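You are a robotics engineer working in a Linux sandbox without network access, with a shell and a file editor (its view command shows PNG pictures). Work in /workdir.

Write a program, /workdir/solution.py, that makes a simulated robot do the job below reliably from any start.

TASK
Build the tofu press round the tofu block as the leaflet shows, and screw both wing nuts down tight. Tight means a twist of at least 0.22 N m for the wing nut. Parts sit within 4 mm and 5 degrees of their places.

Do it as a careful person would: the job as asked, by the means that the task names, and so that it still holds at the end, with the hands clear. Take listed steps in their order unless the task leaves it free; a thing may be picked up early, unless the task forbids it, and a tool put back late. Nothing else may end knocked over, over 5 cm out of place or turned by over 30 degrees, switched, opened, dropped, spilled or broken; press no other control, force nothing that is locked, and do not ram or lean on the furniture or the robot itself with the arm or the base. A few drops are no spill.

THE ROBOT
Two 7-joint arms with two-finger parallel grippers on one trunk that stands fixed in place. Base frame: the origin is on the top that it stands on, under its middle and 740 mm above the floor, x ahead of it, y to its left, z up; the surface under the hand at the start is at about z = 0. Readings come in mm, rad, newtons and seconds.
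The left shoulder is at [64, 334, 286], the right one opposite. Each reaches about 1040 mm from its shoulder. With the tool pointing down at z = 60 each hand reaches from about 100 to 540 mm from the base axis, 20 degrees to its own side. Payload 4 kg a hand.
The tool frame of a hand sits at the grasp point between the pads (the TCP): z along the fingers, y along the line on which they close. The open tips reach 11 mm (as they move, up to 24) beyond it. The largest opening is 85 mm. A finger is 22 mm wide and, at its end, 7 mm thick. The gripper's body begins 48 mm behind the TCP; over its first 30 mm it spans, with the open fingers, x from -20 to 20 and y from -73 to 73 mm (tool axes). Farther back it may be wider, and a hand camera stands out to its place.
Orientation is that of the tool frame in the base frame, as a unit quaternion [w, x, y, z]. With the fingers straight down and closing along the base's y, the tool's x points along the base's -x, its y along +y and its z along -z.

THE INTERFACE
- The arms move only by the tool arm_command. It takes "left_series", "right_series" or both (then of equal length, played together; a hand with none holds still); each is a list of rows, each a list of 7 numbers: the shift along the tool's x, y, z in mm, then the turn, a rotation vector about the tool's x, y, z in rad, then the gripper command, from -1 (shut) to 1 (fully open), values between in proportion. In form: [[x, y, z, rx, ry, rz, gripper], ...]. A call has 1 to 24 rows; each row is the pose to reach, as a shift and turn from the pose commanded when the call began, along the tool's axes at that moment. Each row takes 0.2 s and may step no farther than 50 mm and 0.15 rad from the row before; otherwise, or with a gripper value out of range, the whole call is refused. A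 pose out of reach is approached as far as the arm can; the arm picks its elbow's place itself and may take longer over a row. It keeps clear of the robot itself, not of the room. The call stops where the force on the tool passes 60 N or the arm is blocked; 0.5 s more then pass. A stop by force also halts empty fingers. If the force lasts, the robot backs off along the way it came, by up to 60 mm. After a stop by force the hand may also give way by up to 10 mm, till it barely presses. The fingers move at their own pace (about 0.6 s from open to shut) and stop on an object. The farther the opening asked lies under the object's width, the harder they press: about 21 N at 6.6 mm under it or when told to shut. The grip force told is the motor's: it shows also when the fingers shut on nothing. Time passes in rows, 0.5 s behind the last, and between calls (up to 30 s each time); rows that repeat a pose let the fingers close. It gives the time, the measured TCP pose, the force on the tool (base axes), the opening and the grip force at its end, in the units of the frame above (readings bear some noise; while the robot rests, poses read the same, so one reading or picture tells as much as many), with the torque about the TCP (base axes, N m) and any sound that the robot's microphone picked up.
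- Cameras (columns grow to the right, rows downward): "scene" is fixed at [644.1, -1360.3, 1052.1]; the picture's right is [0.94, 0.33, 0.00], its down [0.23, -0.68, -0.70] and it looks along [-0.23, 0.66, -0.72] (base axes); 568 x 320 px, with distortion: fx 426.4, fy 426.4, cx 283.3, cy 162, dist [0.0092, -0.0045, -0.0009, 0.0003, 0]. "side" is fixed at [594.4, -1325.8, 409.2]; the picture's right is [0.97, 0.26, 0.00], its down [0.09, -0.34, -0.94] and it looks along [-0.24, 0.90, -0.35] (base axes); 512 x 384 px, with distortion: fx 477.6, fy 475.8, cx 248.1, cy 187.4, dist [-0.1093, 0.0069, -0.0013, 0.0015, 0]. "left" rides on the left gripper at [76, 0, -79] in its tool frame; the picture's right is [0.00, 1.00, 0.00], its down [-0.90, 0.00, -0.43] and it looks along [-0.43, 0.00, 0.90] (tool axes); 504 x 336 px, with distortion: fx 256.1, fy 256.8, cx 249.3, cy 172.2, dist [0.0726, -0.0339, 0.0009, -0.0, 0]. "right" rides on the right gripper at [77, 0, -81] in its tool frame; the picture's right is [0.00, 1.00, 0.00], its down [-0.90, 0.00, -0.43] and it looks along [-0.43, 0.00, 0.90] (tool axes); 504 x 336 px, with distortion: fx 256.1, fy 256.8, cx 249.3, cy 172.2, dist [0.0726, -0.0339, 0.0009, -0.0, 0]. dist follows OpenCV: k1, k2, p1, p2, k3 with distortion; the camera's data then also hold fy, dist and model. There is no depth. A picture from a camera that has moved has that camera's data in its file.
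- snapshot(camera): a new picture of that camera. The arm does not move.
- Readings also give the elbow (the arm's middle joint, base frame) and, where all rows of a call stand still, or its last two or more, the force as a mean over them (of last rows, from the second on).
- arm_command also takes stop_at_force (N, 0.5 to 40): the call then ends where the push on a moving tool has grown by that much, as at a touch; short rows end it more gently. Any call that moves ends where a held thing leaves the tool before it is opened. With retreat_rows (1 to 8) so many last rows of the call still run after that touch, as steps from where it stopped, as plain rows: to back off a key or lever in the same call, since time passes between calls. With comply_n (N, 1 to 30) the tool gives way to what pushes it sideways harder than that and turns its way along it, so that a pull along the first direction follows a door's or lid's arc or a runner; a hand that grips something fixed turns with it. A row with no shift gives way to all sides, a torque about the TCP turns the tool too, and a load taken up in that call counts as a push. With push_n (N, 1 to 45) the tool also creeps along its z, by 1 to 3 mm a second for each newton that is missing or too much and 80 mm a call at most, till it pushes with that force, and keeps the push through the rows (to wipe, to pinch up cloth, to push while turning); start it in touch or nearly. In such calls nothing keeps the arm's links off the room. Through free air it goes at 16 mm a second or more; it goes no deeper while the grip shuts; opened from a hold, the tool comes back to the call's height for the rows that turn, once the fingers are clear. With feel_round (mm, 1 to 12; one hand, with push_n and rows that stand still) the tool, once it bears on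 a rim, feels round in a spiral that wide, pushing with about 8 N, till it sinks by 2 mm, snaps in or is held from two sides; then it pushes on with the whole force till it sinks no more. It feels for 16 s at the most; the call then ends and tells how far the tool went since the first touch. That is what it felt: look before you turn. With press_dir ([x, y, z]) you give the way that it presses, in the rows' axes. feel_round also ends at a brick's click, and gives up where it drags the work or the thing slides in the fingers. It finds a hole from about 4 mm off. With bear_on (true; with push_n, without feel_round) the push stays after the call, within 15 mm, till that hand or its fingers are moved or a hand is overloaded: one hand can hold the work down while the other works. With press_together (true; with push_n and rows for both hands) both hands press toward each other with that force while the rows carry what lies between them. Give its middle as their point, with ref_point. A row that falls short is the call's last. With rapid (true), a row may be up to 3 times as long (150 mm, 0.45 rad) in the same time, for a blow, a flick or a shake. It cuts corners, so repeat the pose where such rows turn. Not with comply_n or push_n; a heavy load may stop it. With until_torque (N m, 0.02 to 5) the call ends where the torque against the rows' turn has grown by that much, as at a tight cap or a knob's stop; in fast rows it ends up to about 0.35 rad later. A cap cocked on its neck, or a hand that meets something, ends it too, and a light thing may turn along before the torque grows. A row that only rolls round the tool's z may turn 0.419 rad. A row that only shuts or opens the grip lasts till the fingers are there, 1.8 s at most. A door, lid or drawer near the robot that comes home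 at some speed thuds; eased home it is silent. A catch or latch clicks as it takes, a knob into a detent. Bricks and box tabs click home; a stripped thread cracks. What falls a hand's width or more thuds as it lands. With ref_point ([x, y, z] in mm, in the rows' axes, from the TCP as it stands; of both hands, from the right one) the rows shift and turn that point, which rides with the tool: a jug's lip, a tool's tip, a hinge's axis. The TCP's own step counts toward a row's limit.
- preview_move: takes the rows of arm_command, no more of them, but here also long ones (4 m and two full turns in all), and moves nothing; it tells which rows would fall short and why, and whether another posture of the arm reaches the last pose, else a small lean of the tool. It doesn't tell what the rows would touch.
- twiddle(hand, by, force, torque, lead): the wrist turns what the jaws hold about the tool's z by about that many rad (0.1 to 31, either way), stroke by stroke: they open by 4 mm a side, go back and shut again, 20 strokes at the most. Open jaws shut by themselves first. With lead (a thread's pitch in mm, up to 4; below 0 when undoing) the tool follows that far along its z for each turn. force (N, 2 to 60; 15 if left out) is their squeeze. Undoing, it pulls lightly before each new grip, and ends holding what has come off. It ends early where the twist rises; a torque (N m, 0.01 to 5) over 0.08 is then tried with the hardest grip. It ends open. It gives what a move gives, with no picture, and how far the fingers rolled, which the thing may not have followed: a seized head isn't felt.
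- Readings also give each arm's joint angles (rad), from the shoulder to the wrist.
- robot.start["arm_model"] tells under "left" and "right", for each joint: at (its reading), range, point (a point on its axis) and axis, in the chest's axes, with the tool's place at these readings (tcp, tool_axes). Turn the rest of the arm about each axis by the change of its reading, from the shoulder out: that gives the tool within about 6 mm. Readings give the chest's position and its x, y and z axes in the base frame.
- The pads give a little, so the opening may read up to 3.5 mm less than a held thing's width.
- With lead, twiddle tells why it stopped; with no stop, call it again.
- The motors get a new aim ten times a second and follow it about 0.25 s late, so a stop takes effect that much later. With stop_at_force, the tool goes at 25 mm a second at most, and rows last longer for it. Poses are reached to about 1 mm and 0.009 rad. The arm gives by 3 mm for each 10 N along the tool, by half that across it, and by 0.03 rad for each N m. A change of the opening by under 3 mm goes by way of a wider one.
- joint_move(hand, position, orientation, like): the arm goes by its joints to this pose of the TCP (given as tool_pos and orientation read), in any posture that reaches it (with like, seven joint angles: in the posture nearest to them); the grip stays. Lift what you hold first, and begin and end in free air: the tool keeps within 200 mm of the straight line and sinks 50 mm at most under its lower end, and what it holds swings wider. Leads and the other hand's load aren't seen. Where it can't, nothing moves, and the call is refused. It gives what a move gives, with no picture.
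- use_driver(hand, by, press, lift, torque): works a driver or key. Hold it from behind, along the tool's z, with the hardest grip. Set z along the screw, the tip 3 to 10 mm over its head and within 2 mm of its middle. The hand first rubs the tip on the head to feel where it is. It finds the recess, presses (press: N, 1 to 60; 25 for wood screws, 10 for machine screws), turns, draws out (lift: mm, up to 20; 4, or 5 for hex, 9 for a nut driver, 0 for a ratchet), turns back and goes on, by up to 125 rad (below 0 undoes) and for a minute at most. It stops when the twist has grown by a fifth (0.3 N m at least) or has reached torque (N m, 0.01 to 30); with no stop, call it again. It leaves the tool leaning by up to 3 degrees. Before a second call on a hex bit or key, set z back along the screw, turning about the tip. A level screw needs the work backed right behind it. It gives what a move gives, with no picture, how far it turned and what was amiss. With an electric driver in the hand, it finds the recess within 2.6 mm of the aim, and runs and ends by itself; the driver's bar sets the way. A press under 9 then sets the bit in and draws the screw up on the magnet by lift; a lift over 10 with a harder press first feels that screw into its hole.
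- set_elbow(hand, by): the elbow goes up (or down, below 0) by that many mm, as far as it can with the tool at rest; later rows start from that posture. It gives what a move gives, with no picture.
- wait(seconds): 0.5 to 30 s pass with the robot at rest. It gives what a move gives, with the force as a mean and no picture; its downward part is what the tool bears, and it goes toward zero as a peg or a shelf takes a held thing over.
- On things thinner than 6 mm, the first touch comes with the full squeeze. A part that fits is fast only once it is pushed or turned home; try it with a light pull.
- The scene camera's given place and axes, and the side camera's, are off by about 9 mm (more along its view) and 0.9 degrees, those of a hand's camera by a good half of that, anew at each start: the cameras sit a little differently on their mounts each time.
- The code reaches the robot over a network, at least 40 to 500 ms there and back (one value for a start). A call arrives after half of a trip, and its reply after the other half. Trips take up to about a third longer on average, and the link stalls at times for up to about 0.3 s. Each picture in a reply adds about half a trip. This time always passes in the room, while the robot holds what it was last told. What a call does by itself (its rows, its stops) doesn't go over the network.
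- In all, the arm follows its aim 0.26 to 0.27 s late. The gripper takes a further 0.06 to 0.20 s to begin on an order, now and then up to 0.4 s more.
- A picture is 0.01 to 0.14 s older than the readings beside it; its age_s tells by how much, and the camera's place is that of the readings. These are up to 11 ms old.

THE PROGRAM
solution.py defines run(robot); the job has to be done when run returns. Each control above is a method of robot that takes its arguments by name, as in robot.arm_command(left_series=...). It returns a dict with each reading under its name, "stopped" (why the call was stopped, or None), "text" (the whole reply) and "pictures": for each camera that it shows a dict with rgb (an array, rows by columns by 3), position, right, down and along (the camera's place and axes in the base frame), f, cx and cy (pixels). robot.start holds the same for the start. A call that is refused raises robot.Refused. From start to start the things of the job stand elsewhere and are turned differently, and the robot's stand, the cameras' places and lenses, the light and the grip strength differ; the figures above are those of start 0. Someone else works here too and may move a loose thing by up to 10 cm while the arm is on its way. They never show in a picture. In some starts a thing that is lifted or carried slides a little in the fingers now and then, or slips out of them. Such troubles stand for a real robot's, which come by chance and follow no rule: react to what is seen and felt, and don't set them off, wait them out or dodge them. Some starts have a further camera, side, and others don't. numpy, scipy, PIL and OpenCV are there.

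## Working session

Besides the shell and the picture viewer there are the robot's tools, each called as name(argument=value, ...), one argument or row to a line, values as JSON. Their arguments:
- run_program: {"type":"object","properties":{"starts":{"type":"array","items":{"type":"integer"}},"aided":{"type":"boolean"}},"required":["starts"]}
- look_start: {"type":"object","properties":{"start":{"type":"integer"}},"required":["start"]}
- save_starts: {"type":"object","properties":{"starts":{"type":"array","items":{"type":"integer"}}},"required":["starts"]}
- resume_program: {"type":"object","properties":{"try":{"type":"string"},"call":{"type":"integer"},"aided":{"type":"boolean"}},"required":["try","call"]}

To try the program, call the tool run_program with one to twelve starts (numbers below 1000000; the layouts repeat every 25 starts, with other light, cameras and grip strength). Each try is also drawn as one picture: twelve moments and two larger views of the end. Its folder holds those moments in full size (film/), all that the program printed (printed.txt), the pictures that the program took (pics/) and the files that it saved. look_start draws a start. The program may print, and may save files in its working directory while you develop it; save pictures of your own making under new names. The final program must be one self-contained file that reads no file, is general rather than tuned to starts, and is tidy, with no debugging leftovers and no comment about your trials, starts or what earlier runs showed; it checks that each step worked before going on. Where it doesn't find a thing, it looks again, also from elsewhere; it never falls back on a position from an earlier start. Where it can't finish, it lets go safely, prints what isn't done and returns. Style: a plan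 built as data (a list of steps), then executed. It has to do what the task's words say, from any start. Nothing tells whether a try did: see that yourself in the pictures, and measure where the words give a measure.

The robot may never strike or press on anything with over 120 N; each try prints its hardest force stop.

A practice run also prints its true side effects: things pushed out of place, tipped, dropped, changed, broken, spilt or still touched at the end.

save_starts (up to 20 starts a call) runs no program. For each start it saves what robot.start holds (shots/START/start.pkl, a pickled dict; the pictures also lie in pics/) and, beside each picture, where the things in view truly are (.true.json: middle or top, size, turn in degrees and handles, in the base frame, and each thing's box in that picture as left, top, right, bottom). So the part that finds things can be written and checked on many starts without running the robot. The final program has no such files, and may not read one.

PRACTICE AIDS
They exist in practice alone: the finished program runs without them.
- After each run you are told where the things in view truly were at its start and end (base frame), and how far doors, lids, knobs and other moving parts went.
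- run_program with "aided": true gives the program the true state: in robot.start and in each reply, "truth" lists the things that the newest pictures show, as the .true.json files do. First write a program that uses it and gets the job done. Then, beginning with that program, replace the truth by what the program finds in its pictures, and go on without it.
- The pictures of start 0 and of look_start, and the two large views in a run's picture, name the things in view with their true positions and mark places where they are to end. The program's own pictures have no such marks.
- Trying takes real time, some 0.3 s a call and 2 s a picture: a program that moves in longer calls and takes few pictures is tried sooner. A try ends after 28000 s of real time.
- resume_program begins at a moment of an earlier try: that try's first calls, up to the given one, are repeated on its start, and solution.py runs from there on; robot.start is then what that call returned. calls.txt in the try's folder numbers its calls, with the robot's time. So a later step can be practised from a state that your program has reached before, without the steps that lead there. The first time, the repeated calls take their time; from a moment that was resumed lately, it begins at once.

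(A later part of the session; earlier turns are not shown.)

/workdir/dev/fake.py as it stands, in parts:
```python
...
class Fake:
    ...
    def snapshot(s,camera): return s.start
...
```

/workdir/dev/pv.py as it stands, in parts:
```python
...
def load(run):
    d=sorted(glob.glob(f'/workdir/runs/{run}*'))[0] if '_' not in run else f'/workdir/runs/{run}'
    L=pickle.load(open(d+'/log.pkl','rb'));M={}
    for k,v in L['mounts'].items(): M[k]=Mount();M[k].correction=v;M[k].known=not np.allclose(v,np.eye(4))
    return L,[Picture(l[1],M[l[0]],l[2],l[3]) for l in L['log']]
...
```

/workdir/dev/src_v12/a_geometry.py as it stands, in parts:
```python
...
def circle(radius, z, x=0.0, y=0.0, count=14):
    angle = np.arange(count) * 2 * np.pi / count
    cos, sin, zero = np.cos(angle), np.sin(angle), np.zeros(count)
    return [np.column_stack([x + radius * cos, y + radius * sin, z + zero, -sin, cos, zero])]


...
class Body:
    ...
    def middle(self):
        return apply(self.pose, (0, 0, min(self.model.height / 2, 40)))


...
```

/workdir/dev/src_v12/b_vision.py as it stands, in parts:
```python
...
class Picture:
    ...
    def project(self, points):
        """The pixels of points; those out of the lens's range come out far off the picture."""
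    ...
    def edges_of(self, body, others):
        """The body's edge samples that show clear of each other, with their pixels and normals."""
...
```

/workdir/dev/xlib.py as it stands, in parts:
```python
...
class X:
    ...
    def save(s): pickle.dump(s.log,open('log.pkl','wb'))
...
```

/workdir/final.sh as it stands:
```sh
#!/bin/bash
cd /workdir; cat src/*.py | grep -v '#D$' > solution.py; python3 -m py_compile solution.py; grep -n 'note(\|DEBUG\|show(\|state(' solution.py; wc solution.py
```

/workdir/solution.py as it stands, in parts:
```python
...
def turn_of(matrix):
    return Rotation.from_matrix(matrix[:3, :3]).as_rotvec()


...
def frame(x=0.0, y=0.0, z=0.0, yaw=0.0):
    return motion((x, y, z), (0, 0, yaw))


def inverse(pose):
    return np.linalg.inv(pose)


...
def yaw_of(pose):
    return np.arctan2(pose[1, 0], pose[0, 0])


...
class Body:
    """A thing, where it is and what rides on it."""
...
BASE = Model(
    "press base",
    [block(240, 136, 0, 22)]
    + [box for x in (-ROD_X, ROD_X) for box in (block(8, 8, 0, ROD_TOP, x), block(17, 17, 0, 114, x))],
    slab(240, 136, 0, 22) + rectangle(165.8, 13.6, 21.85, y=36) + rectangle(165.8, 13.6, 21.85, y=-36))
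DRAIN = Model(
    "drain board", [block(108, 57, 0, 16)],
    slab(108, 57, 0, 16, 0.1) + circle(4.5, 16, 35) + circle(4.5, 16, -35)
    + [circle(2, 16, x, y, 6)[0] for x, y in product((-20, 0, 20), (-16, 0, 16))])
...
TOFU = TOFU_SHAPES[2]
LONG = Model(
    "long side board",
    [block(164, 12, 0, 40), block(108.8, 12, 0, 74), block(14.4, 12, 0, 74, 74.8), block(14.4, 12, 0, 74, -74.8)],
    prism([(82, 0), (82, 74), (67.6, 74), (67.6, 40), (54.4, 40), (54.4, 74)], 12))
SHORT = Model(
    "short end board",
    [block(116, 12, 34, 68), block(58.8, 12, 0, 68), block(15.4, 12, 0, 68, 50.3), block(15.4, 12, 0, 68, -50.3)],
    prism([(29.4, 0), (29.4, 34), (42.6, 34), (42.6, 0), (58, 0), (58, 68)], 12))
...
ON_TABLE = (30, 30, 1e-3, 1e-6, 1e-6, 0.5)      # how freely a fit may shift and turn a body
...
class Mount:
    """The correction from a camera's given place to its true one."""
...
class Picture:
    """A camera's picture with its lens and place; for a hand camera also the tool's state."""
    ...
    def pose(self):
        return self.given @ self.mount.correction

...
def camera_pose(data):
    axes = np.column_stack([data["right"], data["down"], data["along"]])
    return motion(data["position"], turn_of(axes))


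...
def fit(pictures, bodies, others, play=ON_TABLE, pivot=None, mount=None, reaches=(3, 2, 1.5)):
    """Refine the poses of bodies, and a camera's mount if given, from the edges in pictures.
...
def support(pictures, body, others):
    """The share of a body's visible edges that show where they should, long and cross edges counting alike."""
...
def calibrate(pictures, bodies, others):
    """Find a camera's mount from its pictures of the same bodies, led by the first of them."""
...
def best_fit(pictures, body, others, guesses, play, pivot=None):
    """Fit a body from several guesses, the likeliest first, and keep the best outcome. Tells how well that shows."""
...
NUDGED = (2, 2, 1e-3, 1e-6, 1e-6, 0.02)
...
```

```bash
cd /workdir && cat src/g_surveyor.py; sed -n 85,300p runs/053_start965/calls.txt | cut -c1-170 | sed -n 1,60p; cat runs/053_start965/pics/120_right.json
```

```text
# --------------------------------------------------------------- surveying

NUDGED = (2, 2, 1e-3, 1e-6, 1e-6, 0.02)
ANY_HEIGHT = (5, 5, 5, 1e-6, 1e-6, 0.1)
LEANING = (1, 1, 1, 0.1, 0.01, 0.01)
LOOSE_THINGS = (BAR, LID, TOFU, DRAIN, SAUCER, NUT, NUT)
CLOSE_LOOK = 230.0
CLEARLY = 0.62          # so much of a body's edges has to show


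class Surveyor(Room):
    """Finds out where things are, and finds them again when they have moved."""

    def __init__(self, robot):
        super().__init__(robot)
        self.base = self.stand = None
        self.spots = []                     # points well inside the table's edges

    def panorama(self, arm, middle):
        """Pictures all round from high over the table."""
        self.park(self.other(arm))
        outward = middle[:2] - arm.chain.shoulder[:2]
        spot = arm.chain.shoulder[:2] + outward / norm(outward) * np.clip(norm(outward) - 60, 320, 450)
        angles = arm.chain.solve(frame(*spot, 410, np.arctan2(outward[1], outward[0]) + np.pi / 2) @ FINGERS_DOWN)
        pictures = []
        for roll in np.linspace(1, -1, 4) * np.copysign(2.4, arm.angles[6]):
            posture = np.append(angles[:6], roll)
            if self.free(arm, arm.angles, posture):
                self.parked.discard(arm)
                self.swing(arm, posture)
                pictures.append(arm.picture())
        return pictures

    def add(self, pictures, model, centre, radius=650):
        body = find(pictures, model, self.obstacles(), centre, radius) if pictures else None
        if body:
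            self.things += [body, *body.load]
        note(" found", model.name, body and show(body.pose), [d[:2] for d in DEBUG]); DEBUG.clear()  #D
        return body

    def measure_table(self, pictures, leaflet):
        """Find how far the table goes, and keep the arms from going beyond its back and its ends."""
        grid = grid_round((0, 0), 900, 20)
        bare = plan_view(pictures, [picture.unblocked for picture in pictures], NOT_TABLE, apply(self.base.pose, grid))
        cells = grid[cv2.erode(np.uint8(bare < -0.3), np.ones((3, 3), np.uint8)) > 0]
        cells = np.vstack([cells, apply(inverse(self.base.pose) @ leaflet.pose, LEAFLET.corners[::2])])
        shoulders = apply(inverse(self.base.pose), [arm.chain.shoulder for arm in self.arms])
        for yaw in (-np.pi / 2, 0, np.pi / 2):
            outward = frame(yaw=yaw)[:3, 1]
            edge = max((cells @ outward).max() + 20, (shoulders @ outward).max() + 75)
            self.walls.append(Body(WALL, self.base.pose @ frame(*outward * edge, yaw)))
            note(" wall", edge)  #D
        inside = ((grid >= cells.min(0) + 80) & (grid <= cells.max(0) - 80))[..., :2].all(2)
        self.spots = apply(self.base.pose, grid[::2, ::2][inside[::2, ::2]])

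    def survey(self, _):
        """Find the base, the stand and the leaflet from on high, then the loose things from closer by."""
        middle = np.mean([pose[:3, 3] for pose in self.homes.values()], 0)
        for arm in self.arms:
            arm.line(self.lifted(arm, arm.pose, arm.angles, 340)[0])
        for share, arm in product((0, 0.6), self.arms):
            self.things, self.walls, arm.mount = [], [], Mount()
            pictures = self.panorama(arm, middle + share * (self.homes[arm][:3, 3] - middle))
            self.base, self.stand = (self.add(pictures, model, middle) for model in (BASE, STAND))
            if self.base and self.stand:
                calibrate(pictures, [self.base, self.stand], self.obstacles())
                leaflet = self.add(pictures, LEAFLET, middle)
                if leaflet:
                    break
            arm.mount = Mount()
        else:
            raise Trouble("the base, the stand and the leaflet are not all in sight")
        if (inverse(self.base.pose) @ leaflet.pose)[1, 3] < 0:
            self.base.move(self.base.pose @ frame(yaw=np.pi))
        self.measure_table(pictures + [Picture(self.robot.start["pictures"]["scene"], Mount())], leaflet)
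        pictures = self.learn_mount(arm, pictures)
        for model in LOOSE_THINGS:
            if not self.add(pictures, model, self.base.pose[:3, 3]) and model is not SAUCER:
                self.search(model)

    def learn_mount(self, arm, pictures=()):
        """Find where an arm's camera truly sits, from views of the base and the stand. Gives the pictures."""
        towards = self.stand.pose[:3, 3] - self.base.pose[:3, 3]
        heading = np.arctan2(towards[1], towards[0])
        views = ((-0.25, 300, -0.5, 0.1), (0.7, 330, 0, 0.45), (-0.15, 330, 0.5, 0.3), (0.6, 290, 1, 0.1))
        pictures = list(pictures)
        for share, reach, side, tilt in views:
            target = self.base.pose[:3, 3] + share * towards + (0, 0, 20)
            pictures.append(self.look(arm, target, reach, heading + side * np.pi, tilt))
        agreed = self.reconcile(pictures, arm.mount)
        note(" mount", arm.side, show(arm.mount.correction), show(self.base.pose), support(pictures, self.base, self.obstacles()))  #D
        if not agreed:
            arm.mount = Mount()
            raise Trouble(f"the pictures of the {arm.side} camera do not agree")
        return pictures

    def reconcile(self, pictures, mount):
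        """Calibrate a mount, from several first guesses if need be. Tells whether the pictures then agree."""
        def assume(correction, base, stand):
            mount.correction = correction
            self.base.move(base)
            self.stand.move(stand)

        first = best = mount.correction, self.base.pose, self.stand.pose
        agreement = CLEARLY
        for bodies, depth in product(permutations((self.base, self.stand)), (0, 14, -14)):
            assume(first[0] @ frame(z=depth), *first[1:])
            with suppress(Trouble):
                calibrate(pictures, list(bodies), self.obstacles())
                if (seen := support(pictures, self.base, self.obstacles())) > agreement:
                    agreement, best = seen, (mount.correction, self.base.pose, self.stand.pose)
            if agreement > 0.78:
                break
        assume(*best)
        return best is not first

    def trusted(self, arm):
        """The arm, once its camera can be trusted."""
        if not arm.mount.known:
            self.learn_mount(arm)
        return arm

    def watcher(self, target):
        """An arm that is ready to look at a point."""
        arm = self.trusted(min(self.arms, key=lambda arm: norm(arm.chain.shoulder - target) - 150 * arm.mount.known
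                               + 100 * (arm in self.parked)))
        if arm.width < FULL_OPENING:
            arm.fingers(FULL_OPENING)
        return arm

    def sweep(self, centre, spacing):
        """Points all over the table, outward from a given one."""
        targets = [np.append(centre[:2], 0)]
        for spot in sorted(self.spots, key=lambda spot: norm(spot - targets[0])):
            if all(norm(spot - target) > spacing for target in targets):
                targets.append(spot)
        return targets

    def search(self, model):
        """Look over the table, from changing sides, till a thing shows that stands on it."""
        for turned, target in product((0, 2.1), self.sweep(self.base.pose[:3, 3], 270)):
            inward = self.base.pose[:3, 3] - target
            with suppress(Trouble):
                picture = self.look(self.watcher(target), target, 340, np.arctan2(inward[1], inward[0]) + turned)
                if self.add([picture], model, target, 330):
                    return

    def look_round(self, target, heading, tilt):
        """Pictures of a point from three sides."""
        arm, pictures = self.watcher(target), []
        for turned in (0, 2.1, -2.1):
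            with suppress(Trouble):
                pictures.append(self.look(arm, target, 280, heading + turned, tilt))
        return pictures

    def recover(self, body, seat):
        """Find a part that has fallen, however it lies; it may also have fallen into its seat."""
        for carrier in (self.base, self.stand):
            carrier.load = [part for part in carrier.load if not part.lost]
        for target in self.sweep(body.middle(), 190)[:12]:
            pictures = self.look_round(target + (0, 0, 30), yaw_of(self.base.pose) - np.pi / 2, -0.05)
            for thing in (self.base, self.stand):
                if norm(thing.pose[:3, 3] - target) < 200:
                    self.follow(pictures, thing)
            self.walls_stand(pictures)
            others = [*self.obstacles(body), self.table]
            pose = find_fallen(pictures, body.model, others, target, 170, [seat]) if pictures else None
            if pose is not None:
                target = Body(body.model, pose).middle()
                pictures = self.look_round(target, yaw_of(pose) + np.pi / 2, -0.25) + pictures[:1]
                pose = find_fallen(pictures, body.model, others, target, 25, [pose])
            if pose is not None:
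                top = (0, 0, 1) + 0.2 * body.pose[:3, 2]
                body.pose, body.lost = pose, False
                if body.model in (DRAIN, TOFU, BAR) and pose[:3, 2] @ top < 0:
                    body.pose = pose @ motion((0, 0, body.model.height), (np.pi, 0, 0))
                if tilt_of(body.pose) < (0.2 if body.model is NUT else 0.025):
                    body.pose = levelled(body.pose)
                    fit(pictures, [body], self.obstacles(), ANY_HEIGHT)
                return
        body.lost = True
        raise Trouble(f"the {body.model.name} is nowhere to be seen")

    def walls_stand(self, pictures):
        """Whether the long boards in the press stand upright; one that is seen to lean counts as loose again."""
        load = self.base.load
        if not any(part.model is SHORT for part in load):
            self.base.load = [part for part in load if not (part.model is LONG and self.leans(pictures, part))]
        return self.base.load == load

    def leans(self, pictures, board):
        """Whether the pictures show that a board has tipped in its groove; if so, it gets that pose."""
        upright, others = board.pose, self.obstacles()
        plain = max(support(pictures, board, others), CLEARLY)
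        guesses = [upright @ motion(rotation=(roll, 0, 0)) for roll in (-0.28, 0.28, -0.2, 0.2)]
        if plain < 0.8 and best_fit(pictures, board, others, guesses, LEANING) > plain and tilt_of(board.pose) > 0.12:
            note("NOTE wall leans", show(inverse(upright) @ board.pose))  #D
            return True
        board.pose = upright
        return False

    def follow(self, pictures, body):
        """Bring a body's pose up to date from pictures. Tells whether it shows there, or else is hidden there."""
        others, last = self.obstacles(body, *body.load), body.pose
        if sum(len(points) for _, points, *_ in sightings(pictures, body, others)) < 25:
            note("NOTE hidden", body.model.name)  #D
            return True
        fit(pictures, [body], others, NUDGED)
        seen, near = support(pictures, body, others), body.pose
        if seen < 0.75:
            snap(pictures, body, others, 15, 0.1)
            fit(pictures, [body], others)
            if support(pictures, body, others) < seen + 0.1:
                body.move(near)
            seen = support(pictures, body, others)
        note("  follow", body.model.name, show(inverse(last) @ body.pose)[[0, 1, 5]], round(seen, 2))  #D
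        if seen < 0.55:
            body.move(last)
        return seen >= 0.55

    def recognise(self, picture, body):
        """Find a body in a picture, where it was or wherever near there on the table it has been put."""
        others, last = self.obstacles(body, *body.load), body.pose
        on_table = body.model in LOOKS and last[2, 3] < 6 and tilt_of(last) < 0.01
        found = on_table and find([picture], body.model, others, last[:3, 3], 260)
        note("  recognise", body.model.name, found and show(inverse(body.pose) @ found.pose), [d[:2] for d in DEBUG]); DEBUG.clear()  #D
        if found:
            flipped = body.model is not STAND and abs(yaw_of(inverse(last) @ found.pose)) > np.pi / 2
            body.move(found.pose @ frame(yaw=np.pi * flipped))
        elif best_fit([picture], body, others, [last], ON_TABLE) < 0.7:
            body.move(last)
            return False
        return True

    def locate(self, arm, body):
        """Look closely at a thing, from other sides if need be. Gives the picture that shows it."""
        for heading, reach in ((None, 1), (yaw_of(body.pose) + 2.1, 1.2), (yaw_of(body.pose) - 1, 1.4)):
            picture = self.look(arm, body.middle(), reach * CLOSE_LOOK, heading)
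            if body in self.stand.load and not self.follow([picture], self.stand):
                self.recognise(picture, self.stand)
            if self.recognise(picture, body):
                return picture
        body.lost = body is not self.base
        raise Trouble(f"the {body.model.name} is not where it was")


85 231.5 s snapshot
86 232.3 s arm_command
87 232.4 s snapshot
88 233.6 s joint_move
89 235.6 s arm_command
90 236.3 s arm_command
91 238.2 s arm_command
92 239.4 s arm_command
93 241.2 s arm_command
94 242.7 s arm_command
95 244.8 s joint_move
96 245.6 s arm_command
97 245.6 s snapshot
98 247.6 s arm_command
99 250.2 s joint_move
100 251.5 s arm_command
101 251.5 s snapshot
102 253.3 s arm_command
103 254.1 s arm_command
104 266.1 s joint_move
105 268.9 s arm_command
106 269.0 s snapshot
107 271.8 s arm_command
108 273.1 s arm_command
109 273.2 s snapshot
110 275.1 s arm_command
111 276.9 s arm_command
112 280.6 s joint_move
113 285.3 s arm_command
114 286.2 s arm_command
115 286.3 s snapshot
116 287.2 s arm_command
117 287.3 s snapshot
118 288.3 s joint_move
119 293.9 s arm_command
120 295.7 s arm_command
121 298.0 s arm_command
122 299.8 s arm_command
123 301.2 s arm_command
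124 304.3 s joint_move
125 305.3 s arm_command
126 305.4 s snapshot
127 307.7 s arm_command
128 310.6 s joint_move
129 312.1 s arm_command
130 312.2 s snapshot
131 313.6 s arm_command
132 314.6 s arm_command
133 316.7 s joint_move
134 319.7 s arm_command
135 319.7 s snapshot
136 322.4 s arm_command
137 323.6 s arm_command
138 323.7 s snapshot
139 325.6 s arm_command
140 327.4 s arm_command
141 331.5 s joint_move
142 334.6 s arm_command
143 335.4 s arm_command
144 335.5 s snapshot
{"position": [641.0, -20.7, 286.1], "right": [-0.0003, -1.0, -0.0026], "down": [-0.9956, 0.0, 0.0939], "along": [-0.0939, 0.0026, -0.9956], "f": 256.1, "cx": 249.3, "cy": 172.2, "fy": 256.8, "dist": [0.0726, -0.0339, 0.0009, -0.0, 0], "model": "radial", "age_s": 0.041}
```

```bash
cd /workdir && cat > dev/t12.py <<'E'
import sys,json,glob
sys.path.insert(0,'/workdir')
from solution import *
from PIL import Image
np.set_printoptions(precision=2,suppress=True)
R='runs/053_start965/pics/'
m=Mount()
def P(n,op=60):
    d=json.load(open(R+n+'.json'));d['rgb']=np.array(Image.open(R+n+'.png').convert('RGB'))
    c=camera_pose(d);loc=camera_pose(dict(position=[77,0,-81],right=[0,1,0],down=[-.902,0,-.431],along=[-.431,0,.902]))
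    return Picture(d,m,c@inverse(loc),op)
base=Body(BASE,frame(650,-20,0,0))
pics=[P(f'{k:03d}_right',85) for k in (9,12,15,18,21,23,26,28)]
calibrate(pics,[base],[])
print('mount',m.correction[:3,3],np.degrees(turn_of(m.correction)),'base',base.pose[:3,3],np.degrees(yaw_of(base.pose)),support(pics,base,[]))
parts=[(120,72,[(DRAIN,frame(z=22))]),(152,32,[(LONG,frame(0,-36,16))]),(184,32,[(LONG,frame(0,36,16))]),(221,32,[(SHORT,frame(-61,0,22,np.pi/2))]),(260,32,[(SHORT,frame(61,0,22,np.pi/2))])]
for k,op,add in parts:
    p=P(f'{k:03d}_right',op)
    base.load+=[Body(mm,base.pose@s) for mm,s in add]
    t=Body(TOFU,base.pose@frame(z=38))
    fit([p],[base],[t],NUDGED)
    for x0 in (0,-3):
        t.pose=base.pose@frame(x0,z=38)
        s=best_fit([p],t,[base,*base.load],[t.pose],ON_TABLE)
        r=inverse(base.pose)@t.pose
        print(k,'base',base.pose[:2,3],round(support([p],base,[t]),2),'tofu rel',r[:2,3],round(np.degrees(yaw_of(r)),2),round(s,2))
E
python3 dev/t12.py; sed -n 240,262p solution.py; grep -n "def slab" -A14 solution.py
```

```text
mount [-2.32 -0.64  2.07] [ 0.13 -0.4   0.55] base [649.69 -20.01   0.  ] -0.050698724510078515 0.9761809435068906
120 base [649.4  -20.15] 0.98 tofu rel [-0.14  0.01] 0.27 1.0
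120 base [649.4  -20.15] 0.98 tofu rel [-0.12  0.01] 0.28 1.0
152 base [649.72 -19.79] 0.91 tofu rel [ 0.12 -0.44] 0.51 0.72
152 base [649.72 -19.79] 0.91 tofu rel [ 0.12 -0.44] 0.51 0.72
184 base [649.46 -19.71] 0.78 tofu rel [0.2  1.34] 0.47 0.76
184 base [649.46 -19.71] 0.78 tofu rel [0.2  1.34] 0.46 0.77
221 base [649.94 -20.32] 0.94 tofu rel [ 0.05 -0.15] -1.0 0.66
221 base [649.94 -20.32] 0.95 tofu rel [-0.03 -0.36] -0.66 0.66
260 base [649.38 -19.94] 0.87 tofu rel [-3.52 -1.05] 0.2 0.93
260 base [649.38 -19.94] 0.87 tofu rel [-3.52 -1.05] 0.2 0.93
BASE = Model(
    "press base",
    [block(240, 136, 0, 22)]
    + [box for x in (-ROD_X, ROD_X) for box in (block(8, 8, 0, ROD_TOP, x), block(17, 17, 0, 114, x))],
    slab(240, 136, 0, 22) + rectangle(165.8, 13.6, 21.85, y=36) + rectangle(165.8, 13.6, 21.85, y=-36))
DRAIN = Model(
    "drain board", [block(108, 57, 0, 16)],
    slab(108, 57, 0, 16, 0.1) + circle(4.5, 16, 35) + circle(4.5, 16, -35)
    + [circle(2, 16, x, y, 6)[0] for x, y in product((-20, 0, 20), (-16, 0, 16))])
# The tofu as it shows with its x, y or z axis upright: the rounded edges take a little off its height.
TOFU_SHAPES = [Model("tofu block", [block(*size)], slab(*size), block(102, 52, 0, 36))
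               for size in ((99.2, 52, 0, 36), (102, 49.2, 0, 36), (102, 52, 1.2, 34.4))]
TOFU = TOFU_SHAPES[2]
LONG = Model(
    "long side board",
    [block(164, 12, 0, 40), block(108.8, 12, 0, 74), block(14.4, 12, 0, 74, 74.8), block(14.4, 12, 0, 74, -74.8)],
    prism([(82, 0), (82, 74), (67.6, 74), (67.6, 40), (54.4, 40), (54.4, 74)], 12))
SHORT = Model(
    "short end board",
    [block(116, 12, 34, 68), block(58.8, 12, 0, 68), block(15.4, 12, 0, 68, 50.3), block(15.4, 12, 0, 68, -50.3)],
    prism([(29.4, 0), (29.4, 34), (42.6, 34), (42.6, 0), (58, 0), (58, 68)], 12))
LID = Model(
    "pressing lid", [block(108, 58, 0, 12), block(72, 22, 10, 40)],
196:def slab(length, width, bottom, top, bevel=BEVEL):
197-    return prism([(length / 2, bottom), (length / 2, top)], width, bevel)
198-
199-
200-class Model:
201-    """The shape of a thing: boxes that fill it and the edges that a camera sees."""
202-
203-    def __init__(self, name, boxes, edges=(), bounds=None):
204-        self.name = name
205-        self.boxes = np.array(boxes, float)
206-        self.edges = np.vstack([np.zeros((0, 6)), *edges])
207-        self.bounds = np.array(bounds or (*self.boxes[:, :3].min(0), *self.boxes[:, 3:].max(0)), float)
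208-        self.corners = corners_of(self.bounds)
209-        self.height = self.bounds[5]
210-        self.tall = self.height > 200
```

```bash
cd /workdir && for r in runs/02[78]_* runs/03[468]_*; do awk -v R=$r '/lay the tofu on the drain/{f=1} f&&/ set /{print R, $0; exit}' $r/notes.txt; done | cut -c1-100
```

```text
runs/027_start402 82 p19  set [ 0.41  0.25 -0.35] 1.0
runs/027_start403 82 p19  set [ 0.27 -0.18  0.01] 0.94
runs/027_start408 81 p19  set [0.14 0.38 0.03] 0.94
runs/027_start409 143 p34  set [ 0.24  0.24 -0.2 ] 0.99
runs/027_start410 80 p19  set [-0.7   0.05 -0.04] 0.93
runs/027_start412 105 p27  set [-0.47  0.85  0.66] 0.97
runs/027_start413 82 p19  set [-2.26  0.47  0.05] 0.99
runs/027_start417 97 p23  set [ 0.36 -1.55  0.14] 0.95
runs/027_start421 81 p19  set [-0.11  0.24 -0.23] 0.97
runs/027_start422 105 p27  set [-0.57 -0.76 -0.03] 0.98
runs/027_start423 86 p20  set [ 0.55  0.34 -0.03] 0.97
runs/027_start424 108 p28  set [ 0.75  0.39 -0.09] 0.95
runs/028_start500 82 p19  set [-0.04  0.12  0.  ] 0.92
runs/028_start501 88 p21  set [-0.34  0.11  0.02] 0.92
runs/028_start504 85 p19  set [ 0.63 -0.65  0.08] 0.88
runs/028_start505 82 p19  set [ 0.28 -0.17 -0.22] 0.98
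runs/028_start506 81 p19  set [-0.53  0.23 -0.19] 0.99
runs/028_start507 81 p19  set [-0.45 -0.59  0.31] 0.95
runs/028_start511 81 p19  set [-0.76 -0.6   0.06] 0.91
runs/028_start514 81 p19  set [ 1.05  0.39 -0.07] 0.94
runs/028_start515 97 p23  set [0.15 0.23 0.14] 1.0
runs/028_start516 84 p19  set [ 0.4  -0.13 -0.27] 0.9
runs/028_start518 123 p28  set [ 0.25 -0.35  0.1 ] 0.93
runs/028_start519 98 p22  set [-0.39  0.59 -0.13] 1.0
runs/034_start602 94 p19  set [-0.31  0.85 -0.25] 0.91
runs/034_start603 82 p19  set [-0.4  -0.31 -0.26] 0.98
runs/034_start608 141 p37  set [ 0.25 -0.3  -0.03] 0.99
runs/034_start609 201 p47  set [ 0.3  -0.06 -0.17] 1.0
runs/034_start610 80 p19  set [-0.38 -0.18 -0.2 ] 1.0
runs/034_start612 81 p19  set [ 2.45 -0.6  -0.12] 0.94
runs/034_start613 81 p19  set [-0.17  0.91  0.07] 1.0
runs/034_start617 97 p23  set [-0.54  0.17 -0.25] 0.92
runs/034_start620 97 p24  set [-0.91  0.3   0.11] 0.85
runs/034_start621 81 p19  set [ 0.27 -0.87 -0.06] 0.95
runs/034_start622 81 p19  set [-0.72  0.63 -0.22] 0.99
runs/034_start623 148 p31  set [-0.53  0.26 -0.08] 0.99
runs/036_start700 117 p28  set [-0.43 -0.13  0.19] 0.98
runs/036_start701 110 p28  set [ 0.37 -0.19  0.27] 0.84
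runs/036_start704 85 p19  set [ 1.19 -1.24 -0.04] 0.91
runs/036_start705 82 p19  set [-0.17  0.09 -0.04] 0.98
runs/036_start706 81 p19  set [-0.12 -0.55 -0.01] 0.98
runs/036_start707 80 p22  set [-0.71  0.04  0.18] 0.95
runs/036_start711 81 p19  set [-0.57 -0.27  0.22] 0.94
runs/036_start714 81 p19  set [0.57 0.86 0.13] 0.99
runs/036_start715 98 p23  set [0.28 0.58 0.03] 0.91
runs/036_start716 84 p19  set [-0.58  0.03 -0.19] 0.86
runs/036_start718 152 p37  set [ 0.08 -0.02  0.21] 0.85
runs/036_start724 108 p28  set [-0.58  0.14  0.16] 0.83
runs/038_start711 81 p19  set [-0.33 -0.81 -0.42] 0.98
runs/038_start802 82 p19  set [-0.46  0.31  0.03] 0.99
runs/038_start809 137 p28  set [ 0.77  0.02 -0.37] 0.93
runs/038_start810 81 p19  set [ 0.18  0.61 -0.1 ] 0.91
runs/038_start811 81 p19  set [-0.59  0.03  0.05] 0.96
runs/038_start812 81 p19  set [ 0.29  0.05 -0.14] 0.94
runs/038_start815 97 p23  set [ 0.99 -0.04  0.27] 0.98
runs/038_start817 97 p23  set [-0.32  0.07  0.06] 0.88
runs/038_start818 123 p28  set [-0.23 -0.62 -0.26] 0.94
runs/038_start819 118 p29  set [0.46 0.54 0.19] 1.0
runs/038_start820 114 p26  set [ 0.21  0.18 -0.18] 0.89
runs/038_start824 81 p19  set [ 0.03 -0.71 -0.15] 0.9
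```

```bash
cd /workdir && python3 -c "
from PIL import Image
n=['221_right','225_right','230_right','233_right','240_right','242_right','260_right','283_left','285_left']
ims=[Image.open(f'runs/053_start965/pics/{k}.png') for k in n]
w,h=ims[0].size
s=Image.new('RGB',(w*3,h*3))
for i,m in enumerate(ims): s.paste(m,((i%3)*w,(i//3)*h))
s.save('pics/m965.png')
"; grep -n snapshot runs/053_start965/calls.txt | sed -n 38,54p; sed -n 205,262p runs/053_start965/calls.txt | tr '\n' ';'; ls runs/053_start965/film
```

```text
164:164 379.5 s snapshot
167:167 383.6 s snapshot
173:173 396.4 s snapshot
175:175 397.3 s snapshot
189:189 420.6 s snapshot
193:193 427.3 s snapshot
198:198 435.5 s snapshot
201:201 439.4 s snapshot
207:207 450.7 s snapshot
209:209 451.6 s snapshot
226:226 475.7 s snapshot
233:233 499.1 s snapshot
238:238 514.1 s snapshot
241:241 518.3 s snapshot
247:247 529.4 s snapshot
249:249 530.4 s snapshot
259:259 545.3 s snapshot
205 449.9 s arm_command;206 450.7 s arm_command;207 450.7 s snapshot;208 451.5 s arm_command;209 451.6 s snapshot;210 453.2 s joint_move;211 456.1 s arm_command;212 456.9 s arm_command;213 458.7 s arm_command;214 459.5 s arm_command;215 460.3 s arm_command;216 462.2 s arm_command;217 463.0 s arm_command;218 463.9 s arm_command;219 466.7 s arm_command;220 469.5 s arm_command;221 470.6 s arm_command;222 472.4 s arm_command;223 473.7 s arm_command;224 474.8 s joint_move;225 475.6 s arm_command;226 475.7 s snapshot;227 476.8 s arm_command;228 478.9 s joint_move;229 481.7 s joint_move;230 485.1 s joint_move;231 487.5 s joint_move;232 499.0 s arm_command;233 499.1 s snapshot;234 500.8 s arm_command;235 502.1 s arm_command;236 509.4 s joint_move;237 514.1 s arm_command;238 514.1 s snapshot;239 516.8 s arm_command;240 518.2 s arm_command;241 518.3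 s snapshot;242 520.2 s arm_command;243 522.1 s arm_command;244 525.8 s joint_move;245 528.4 s arm_command;246 529.4 s arm_command;247 529.4 s snapshot;248 530.4 s arm_command;249 530.4 s snapshot;250 531.4 s joint_move;251 533.0 s arm_command;252 533.8 s arm_command;253 536.4 s arm_command;254 538.0 s arm_command;255 539.5 s arm_command;256 541.3 s arm_command;257 542.4 s arm_command;258 545.2 s joint_move;259 545.3 s snapshot;260 548.9 s joint_move;261 548.9 s snapshot;262 550.5 s arm_command;00_0s.png
01_22s.png
02_98s.png
03_139s.png
04_204s.png
05_266s.png
06_377s.png
07_467s.png
08_653s.png
09_811s.png
10_1059s.png
11_1155s.png
```

View /workdir/pics/m965.png

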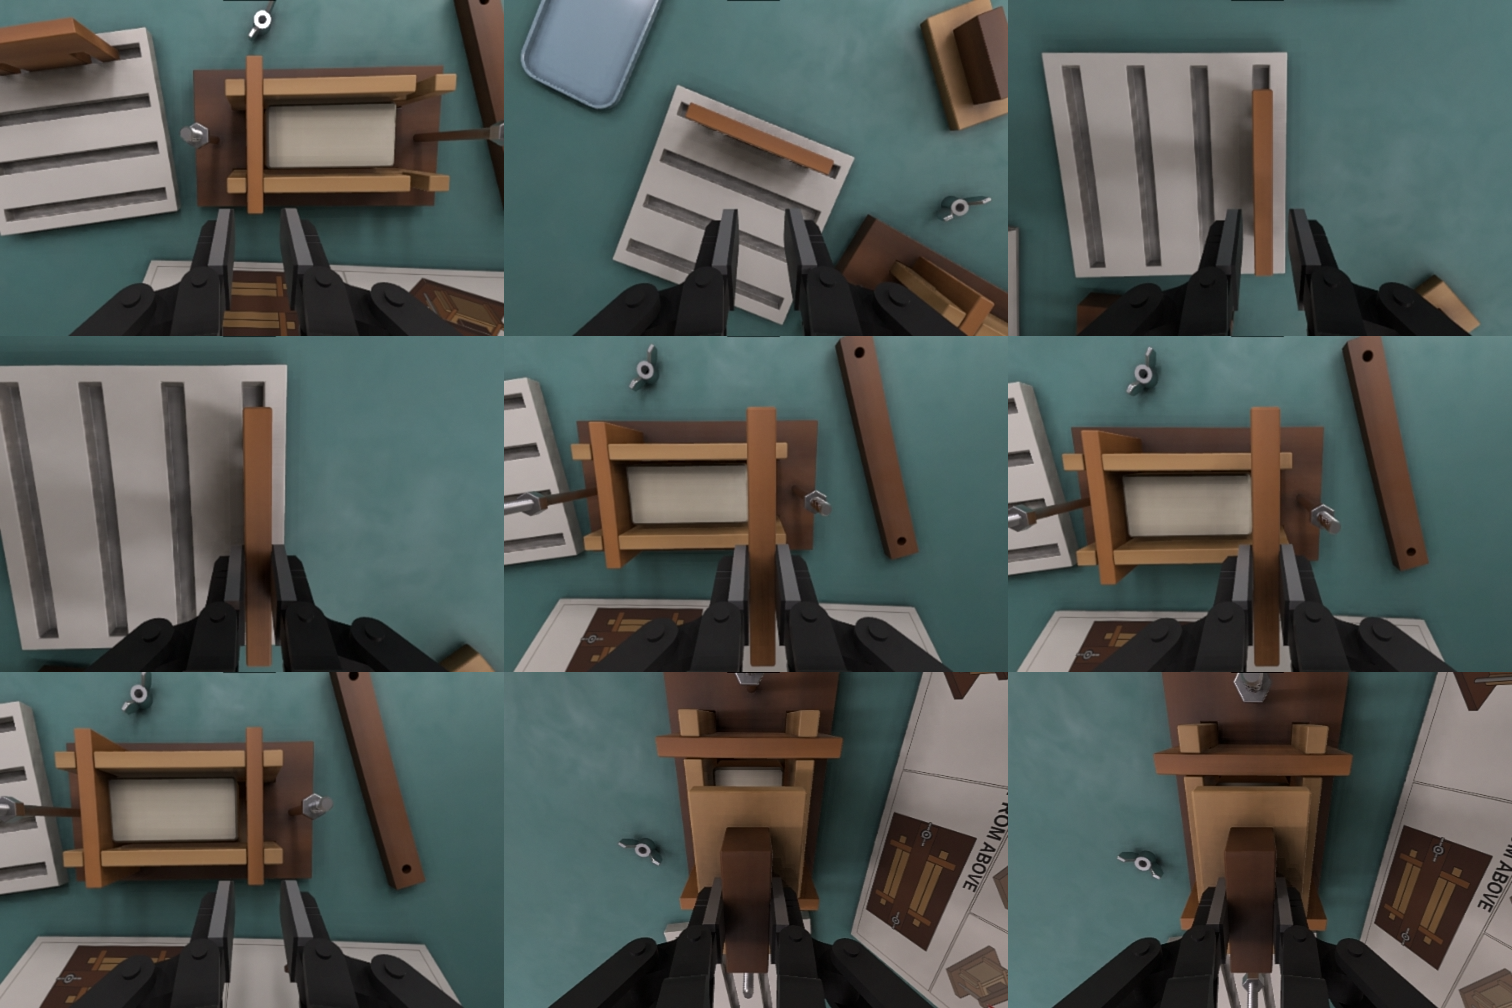

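```bash
cd /workdir && cat >> dev/t12.py <<'E'
base.load=[]
tiles=[]
for k,op,add in parts[:4]+[(240,12,[]),parts[4]]:
    p=P(f'{k:03d}_right',op)
    base.load+=[Body(mm,base.pose@s) for mm,s in add]
    t=Body(TOFU,base.pose@frame(z=38))
    fit([p],[base],[t],(2,2,1,.004,.004,.02))
    t.pose=base.pose@frame(z=38)
    S=5;c=p.project(t.middle()[None])[0];x0,y0=int(c[0])-100,int(c[1])-75
    big=cv2.resize(np.pad(p.rgb.astype(np.uint8),((100,100),(100,100),(0,0)))[y0+100:y0+250,x0+100:x0+300],None,fx=S,fy=S,interpolation=cv2.INTER_CUBIC)
    for b,col in [(t,(255,0,0))]+[(b,(0,255,255)) for b in [base]+base.load]:
        for q in p.edges_of(b,[base,t,*base.load])[1]:
            cv2.circle(big,(int((q[0]-x0+.5)*S),int((q[1]-y0+.5)*S)),2,col,-1)
    cv2.putText(big,str(k),(10,40),0,1.4,(255,255,0),2)
    tiles.append(big)
Image.fromarray(np.vstack([np.hstack(tiles[i:i+2]) for i in (0,2,4)])).resize((1600,1800)).save('pics/z.png')
E
python3 dev/t12.py >/dev/null
```

```text
(no output)
```

View /workdir/pics/z.png

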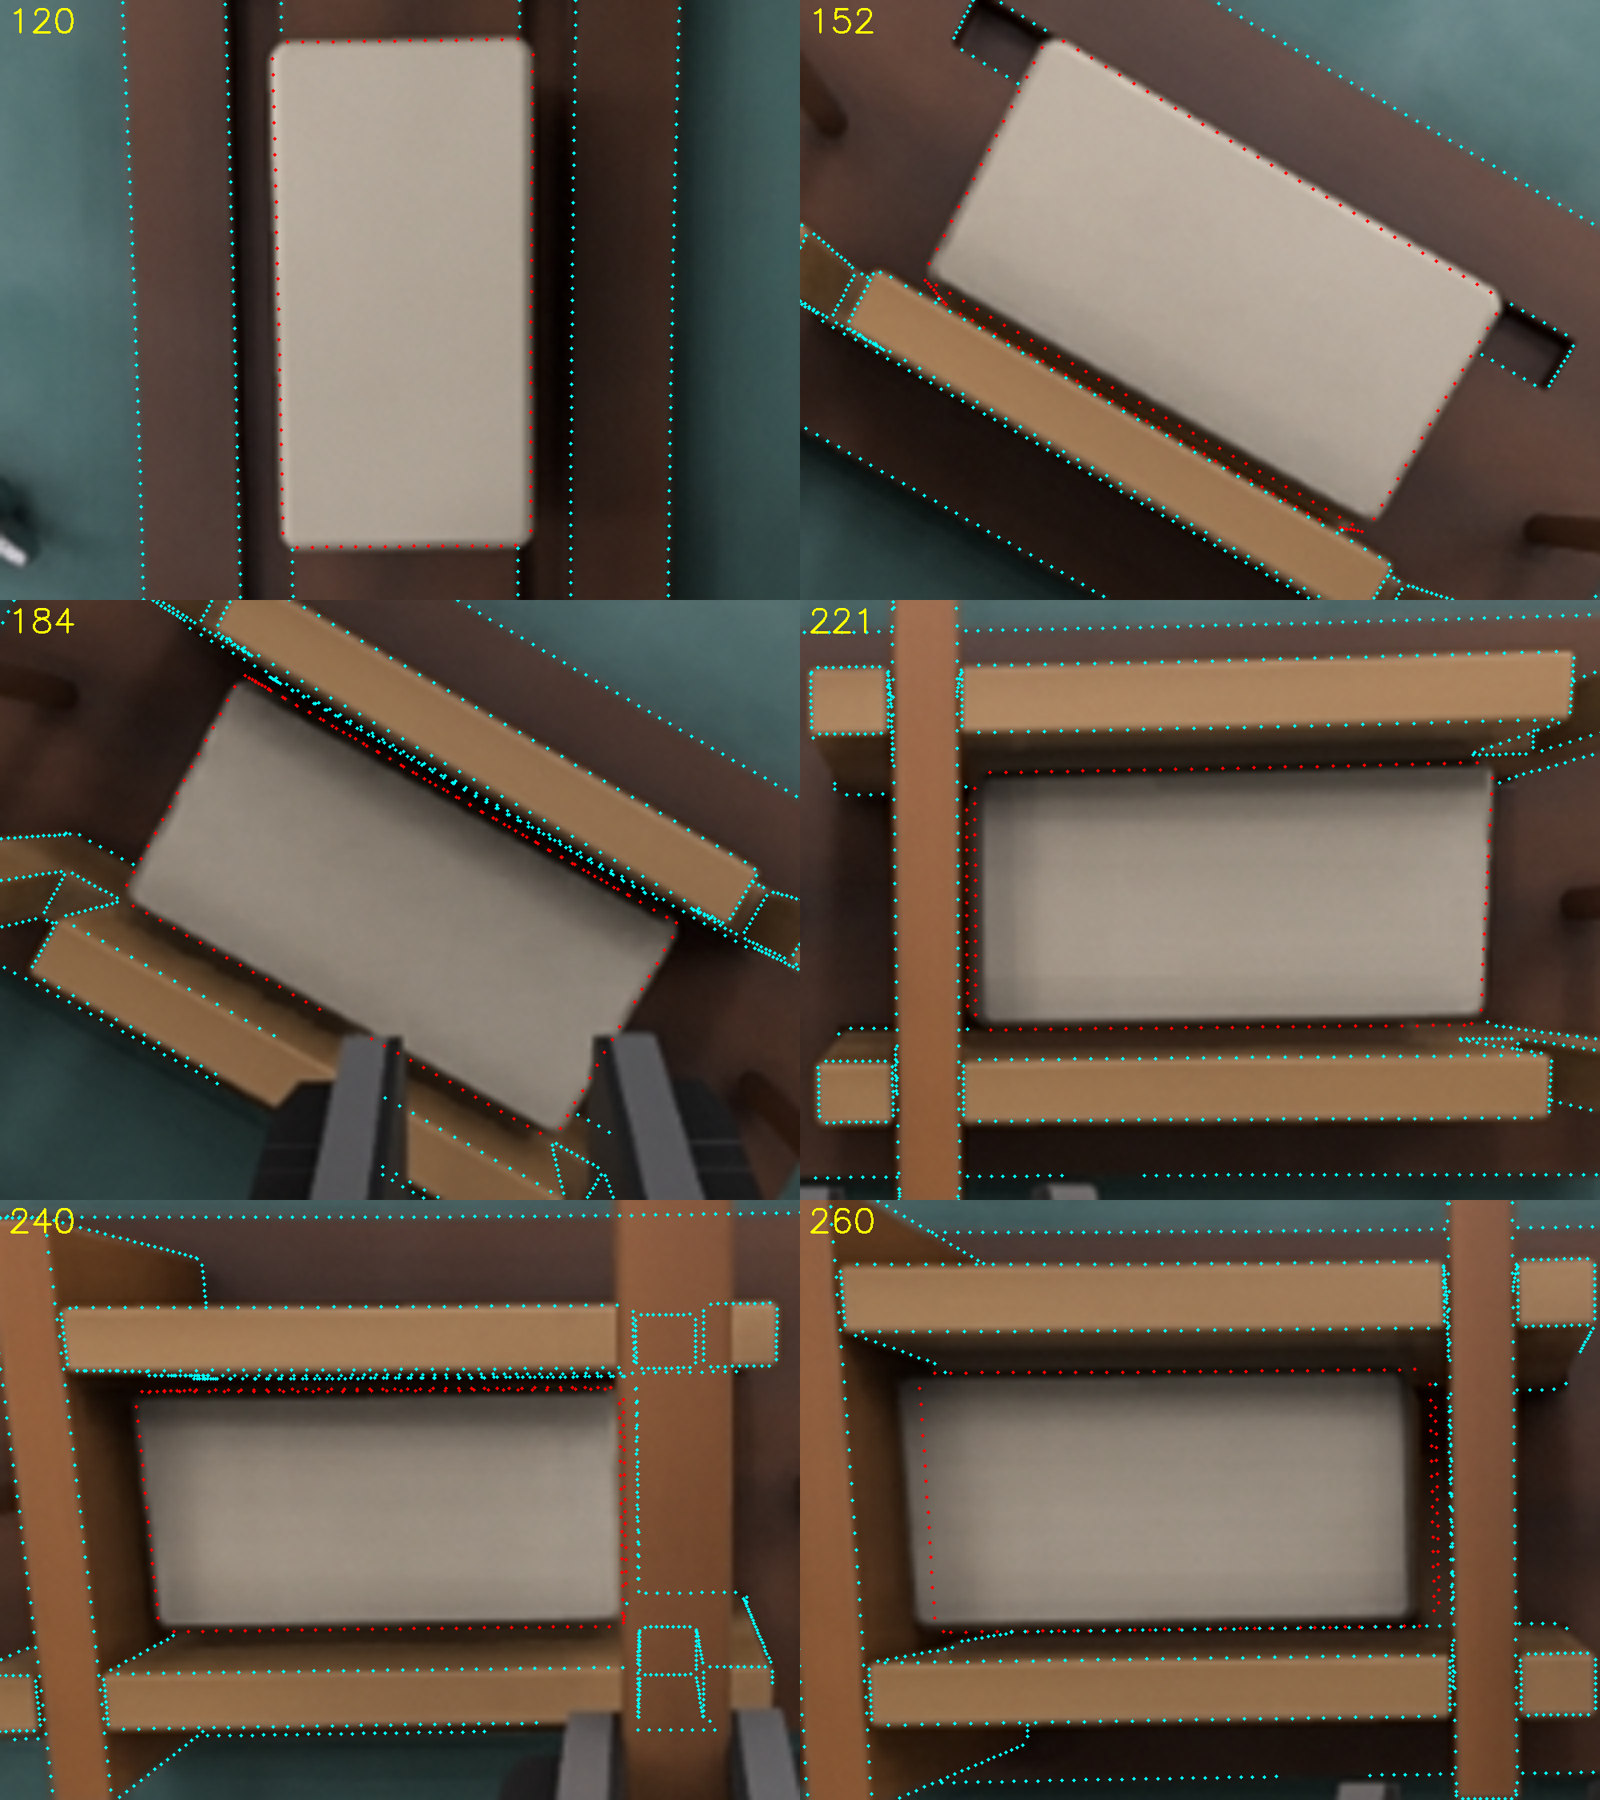

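```bash
cd /workdir && cat > dev/probe.py <<'E'
def run(robot):
    s=robot.start
    print({k:s[k] for k in ('clock','right_tool_pos','right_orientation','right_contact_force','right_moment','right_opening','stopped') if k in s})
    print(s['text'][:300])
    r=robot.snapshot(camera='right')
    for t in r.get('truth',[]):
        if any(w in str(t)[:60] for w in ('tofu','short','base')): print(str(t)[:200])
E
cp dev/probe.py solution.py
```

```text
(no output)
```

resume_program(
  try="053_start965",
  call=253,
  aided=true,
)

```text
start 965: the program ran to its end; ended at 536 s after 1 calls; force stops 0; side effects: tp lid is still touched; picture: runs/054_start965/film.png
truly, at the start (base frame, mm): drain board middle [695.0, 160.0, 8.0], turned -38.0 degrees; tofu block middle [204.0, 79.0, 22.0], turned -90.0 degrees; long side board middle [408.0, -38.0, 43.0], turned -82.0 degrees; long side board middle [414.0, -85.0, 43.0], turned -82.0 degrees; short end board middle [396.0, 57.0, 40.0], turned -82.0 degrees; short end board middle [402.0, 10.0, 40.0], turned -82.0 degrees; pressing lid middle [534.0, 216.0, 20.0], turned -41.0 degrees; cross bar middle [838.0, 15.0, 8.0], turned -73.0 degrees; wing nut middle [841.0, 189.0, 11.0], turned 166.0 degrees; wing nut middle [598.0, 97.0, 11.0], turned -124.0 degrees; board stand middle [405.0, -14.0, 8.0], turned -172.0 degrees; tofu press leaflet middle [682.0, -254.0, 133.0], turned 178.0 degrees; press base middle [650.0, -20.0, 71.0], turned 180.0 degrees; oblong saucer middle [204.0, 79.0, 5.0], turned -87.0 degrees
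truly, at the end (base frame, mm): drain board middle [650.0, -20.0, 30.0], turned 0.0 degrees; tofu block middle [646.0, -19.0, 56.0], turned -180.0 degrees; long side board middle [650.0, 16.0, 53.0], turned -90.0 degrees; long side board middle [650.0, -56.0, 53.0], turned -90.0 degrees; short end board middle [711.0, -20.0, 56.0], turned -180.0 degrees; short end board middle [589.0, -20.0, 56.0], turned 0.0 degrees; pressing lid middle [650.0, -20.0, 104.0], turned 0.0 degrees; cross bar middle [838.0, 15.0, 8.0], turned -73.0 degrees; wing nut middle [841.0, 189.0, 11.0], turned 166.0 degrees; wing nut middle [598.0, 97.0, 11.0], turned -124.0 degrees; press base middle [650.0, -20.0, 71.0], turned -180.0 degrees; tofu press leaflet middle [682.0, -254.0, 133.0], turned 178.0 degrees; board stand middle [405.0, -14.0, 8.0], turned -172.0 degrees
{'clock': 536.4, 'right_tool_pos': [446.6, -131.8, 1148.0], 'right_orientation': [0.385, 0.289, 0.383, 0.789], 'right_contact_force': [0.7, 0.6, -0.3], 'right_moment': [-0.05, 0.01, 0.0], 'right_opening': 22.2, 'stopped': None}
clock: 536.4
left_tool_pos: [649.8, -20.4, 125.6]
left_orientation: [0.0, 1.0, 0.002, 0.0]
left_contact_force: [0.1, 0.2, -1.0]
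left_moment: [0.01, 0.0, 0.03]
left_opening: 22.0
left_grasp_force: 22.4
left_joint angles: [0.538, 1.098, 0.012, 0.609, -0.012, 1.435, -0.532]
left_elbow: [383.7, 144.8, 4
{'name': 'tofu block', 'centre': [646.0, -19.0, 56.0], 'size': [102.0, 52.0, 36.0], 'yaw': -180.0, 'tilt': 0, 'foot_top_z': [38.0, 74.0]}
{'name': 'short end board', 'centre': [711.0, -20.0, 56.0], 'size': [12.0, 116.0, 68.0], 'yaw': -180.0, 'tilt': 0, 'foot_top_z': [22.0, 90.0]}
{'name': 'short end board', 'centre': [589.0, -20.0, 56.0], 'size': [12.0, 116.0, 68.0], 'yaw': 0.0, 'tilt': 0, 'foot_top_z': [22.0, 90.0]}
{'name': 'press base', 'centre': [650.0, -20.0, 71.0], 'size': [240.0, 136.0, 142.0], 'yaw': -180.0, 'tilt': 0, 'foot_top_z': [0.0, 142.0]}
{'name': 'tofu press leaflet', 'centre': [682.0, -254.0, 133.0], 'size': [420.0, 193.0, 265.0], 'yaw': 178.0, 'tilt': 0, 'foot_top_z': [0.0, 265.0]}
```

resume_program(
  try="053_start965",
  call=216,
  aided=true,
)

```text
start 965: the program ran to its end; ended at 462 s after 1 calls; force stops 0; side effects: tp end0 is still touched; picture: runs/055_start965/film.png
truly, at the start (base frame, mm): drain board middle [695.0, 160.0, 8.0], turned -38.0 degrees; tofu block middle [204.0, 79.0, 22.0], turned -90.0 degrees; long side board middle [408.0, -38.0, 43.0], turned -82.0 degrees; long side board middle [414.0, -85.0, 43.0], turned -82.0 degrees; short end board middle [396.0, 57.0, 40.0], turned -82.0 degrees; short end board middle [402.0, 10.0, 40.0], turned -82.0 degrees; pressing lid middle [534.0, 216.0, 20.0], turned -41.0 degrees; cross bar middle [838.0, 15.0, 8.0], turned -73.0 degrees; wing nut middle [841.0, 189.0, 11.0], turned 166.0 degrees; wing nut middle [598.0, 97.0, 11.0], turned -124.0 degrees; board stand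 middle [405.0, -14.0, 8.0], turned -172.0 degrees; tofu press leaflet middle [682.0, -254.0, 133.0], turned 178.0 degrees; press base middle [650.0, -20.0, 71.0], turned 180.0 degrees; oblong saucer middle [204.0, 79.0, 5.0], turned -87.0 degrees
truly, at the end (base frame, mm): drain board middle [651.0, -20.0, 30.0], turned 0.0 degrees; tofu block middle [650.0, -19.0, 56.0], turned -180.0 degrees; long side board middle [649.0, 16.0, 53.0], turned -90.0 degrees; long side board middle [649.0, -56.0, 53.0], turned -90.0 degrees; short end board middle [710.0, -18.0, 92.0], turned -180.0 degrees; short end board middle [589.0, -20.0, 56.0], turned 0.0 degrees; pressing lid middle [534.0, 216.0, 20.0], turned -41.0 degrees; cross bar middle [838.0, 15.0, 8.0], turned -73.0 degrees; wing nut middle [841.0, 189.0, 11.0], turned 166.0 degrees; wing nut middle [598.0, 97.0, 11.0], turned -124.0 degrees; press base middle [650.0, -20.0, 71.0], turned -180.0 degrees; tofu press leaflet middle [682.0, -254.0, 133.0], turned 178.0 degrees; board stand middle [405.0, -14.0, 8.0], turned -172.0 degrees
{'clock': 462.2, 'right_tool_pos': [710.4, -36.6, 136.6], 'right_orientation': [-0.108, 0.698, 0.7, 0.106], 'right_contact_force': [0.9, 0.6, 0.4], 'right_moment': [-0.1, -0.01, 0.0], 'right_opening': 12.2, 'stopped': "stopped in row 7 (right hand): the force on the tool changed by as much as was asked; the commanded pose now lies on the row's line, as far along as the tool got"}
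clock: 462.2
left_tool_pos: [491.4, 368.5, 1148.5]
left_orientation: [0.318, 0.43, 0.216, 0.817]
left_contact_force: [0.1, 0.2, -0.2]
left_moment: [0.01, 0.0, 0.03]
left_opening: 66.8
left_grasp_force: 0.1
left_joint angles: [0.028, 0.049, 0.15, 0.447, -0.044, 0.508, -0.82]
left_elbow: [81.7, 336.8,
{'name': 'tofu block', 'centre': [650.0, -19.0, 56.0], 'size': [102.0, 52.0, 36.0], 'yaw': -180.0, 'tilt': 0, 'foot_top_z': [38.0, 74.0]}
{'name': 'short end board', 'centre': [710.0, -18.0, 92.0], 'size': [12.0, 116.0, 68.0], 'yaw': -180.0, 'tilt': 3, 'foot_top_z': [55.0, 129.0]}
{'name': 'short end board', 'centre': [589.0, -20.0, 56.0], 'size': [12.0, 116.0, 68.0], 'yaw': 0.0, 'tilt': 0, 'foot_top_z': [22.0, 90.0]}
{'name': 'press base', 'centre': [650.0, -20.0, 71.0], 'size': [240.0, 136.0, 142.0], 'yaw': -180.0, 'tilt': 0, 'foot_top_z': [0.0, 142.0]}
{'name': 'tofu press leaflet', 'centre': [682.0, -254.0, 133.0], 'size': [420.0, 193.0, 265.0], 'yaw': 178.0, 'tilt': 0, 'foot_top_z': [0.0, 265.0]}
```

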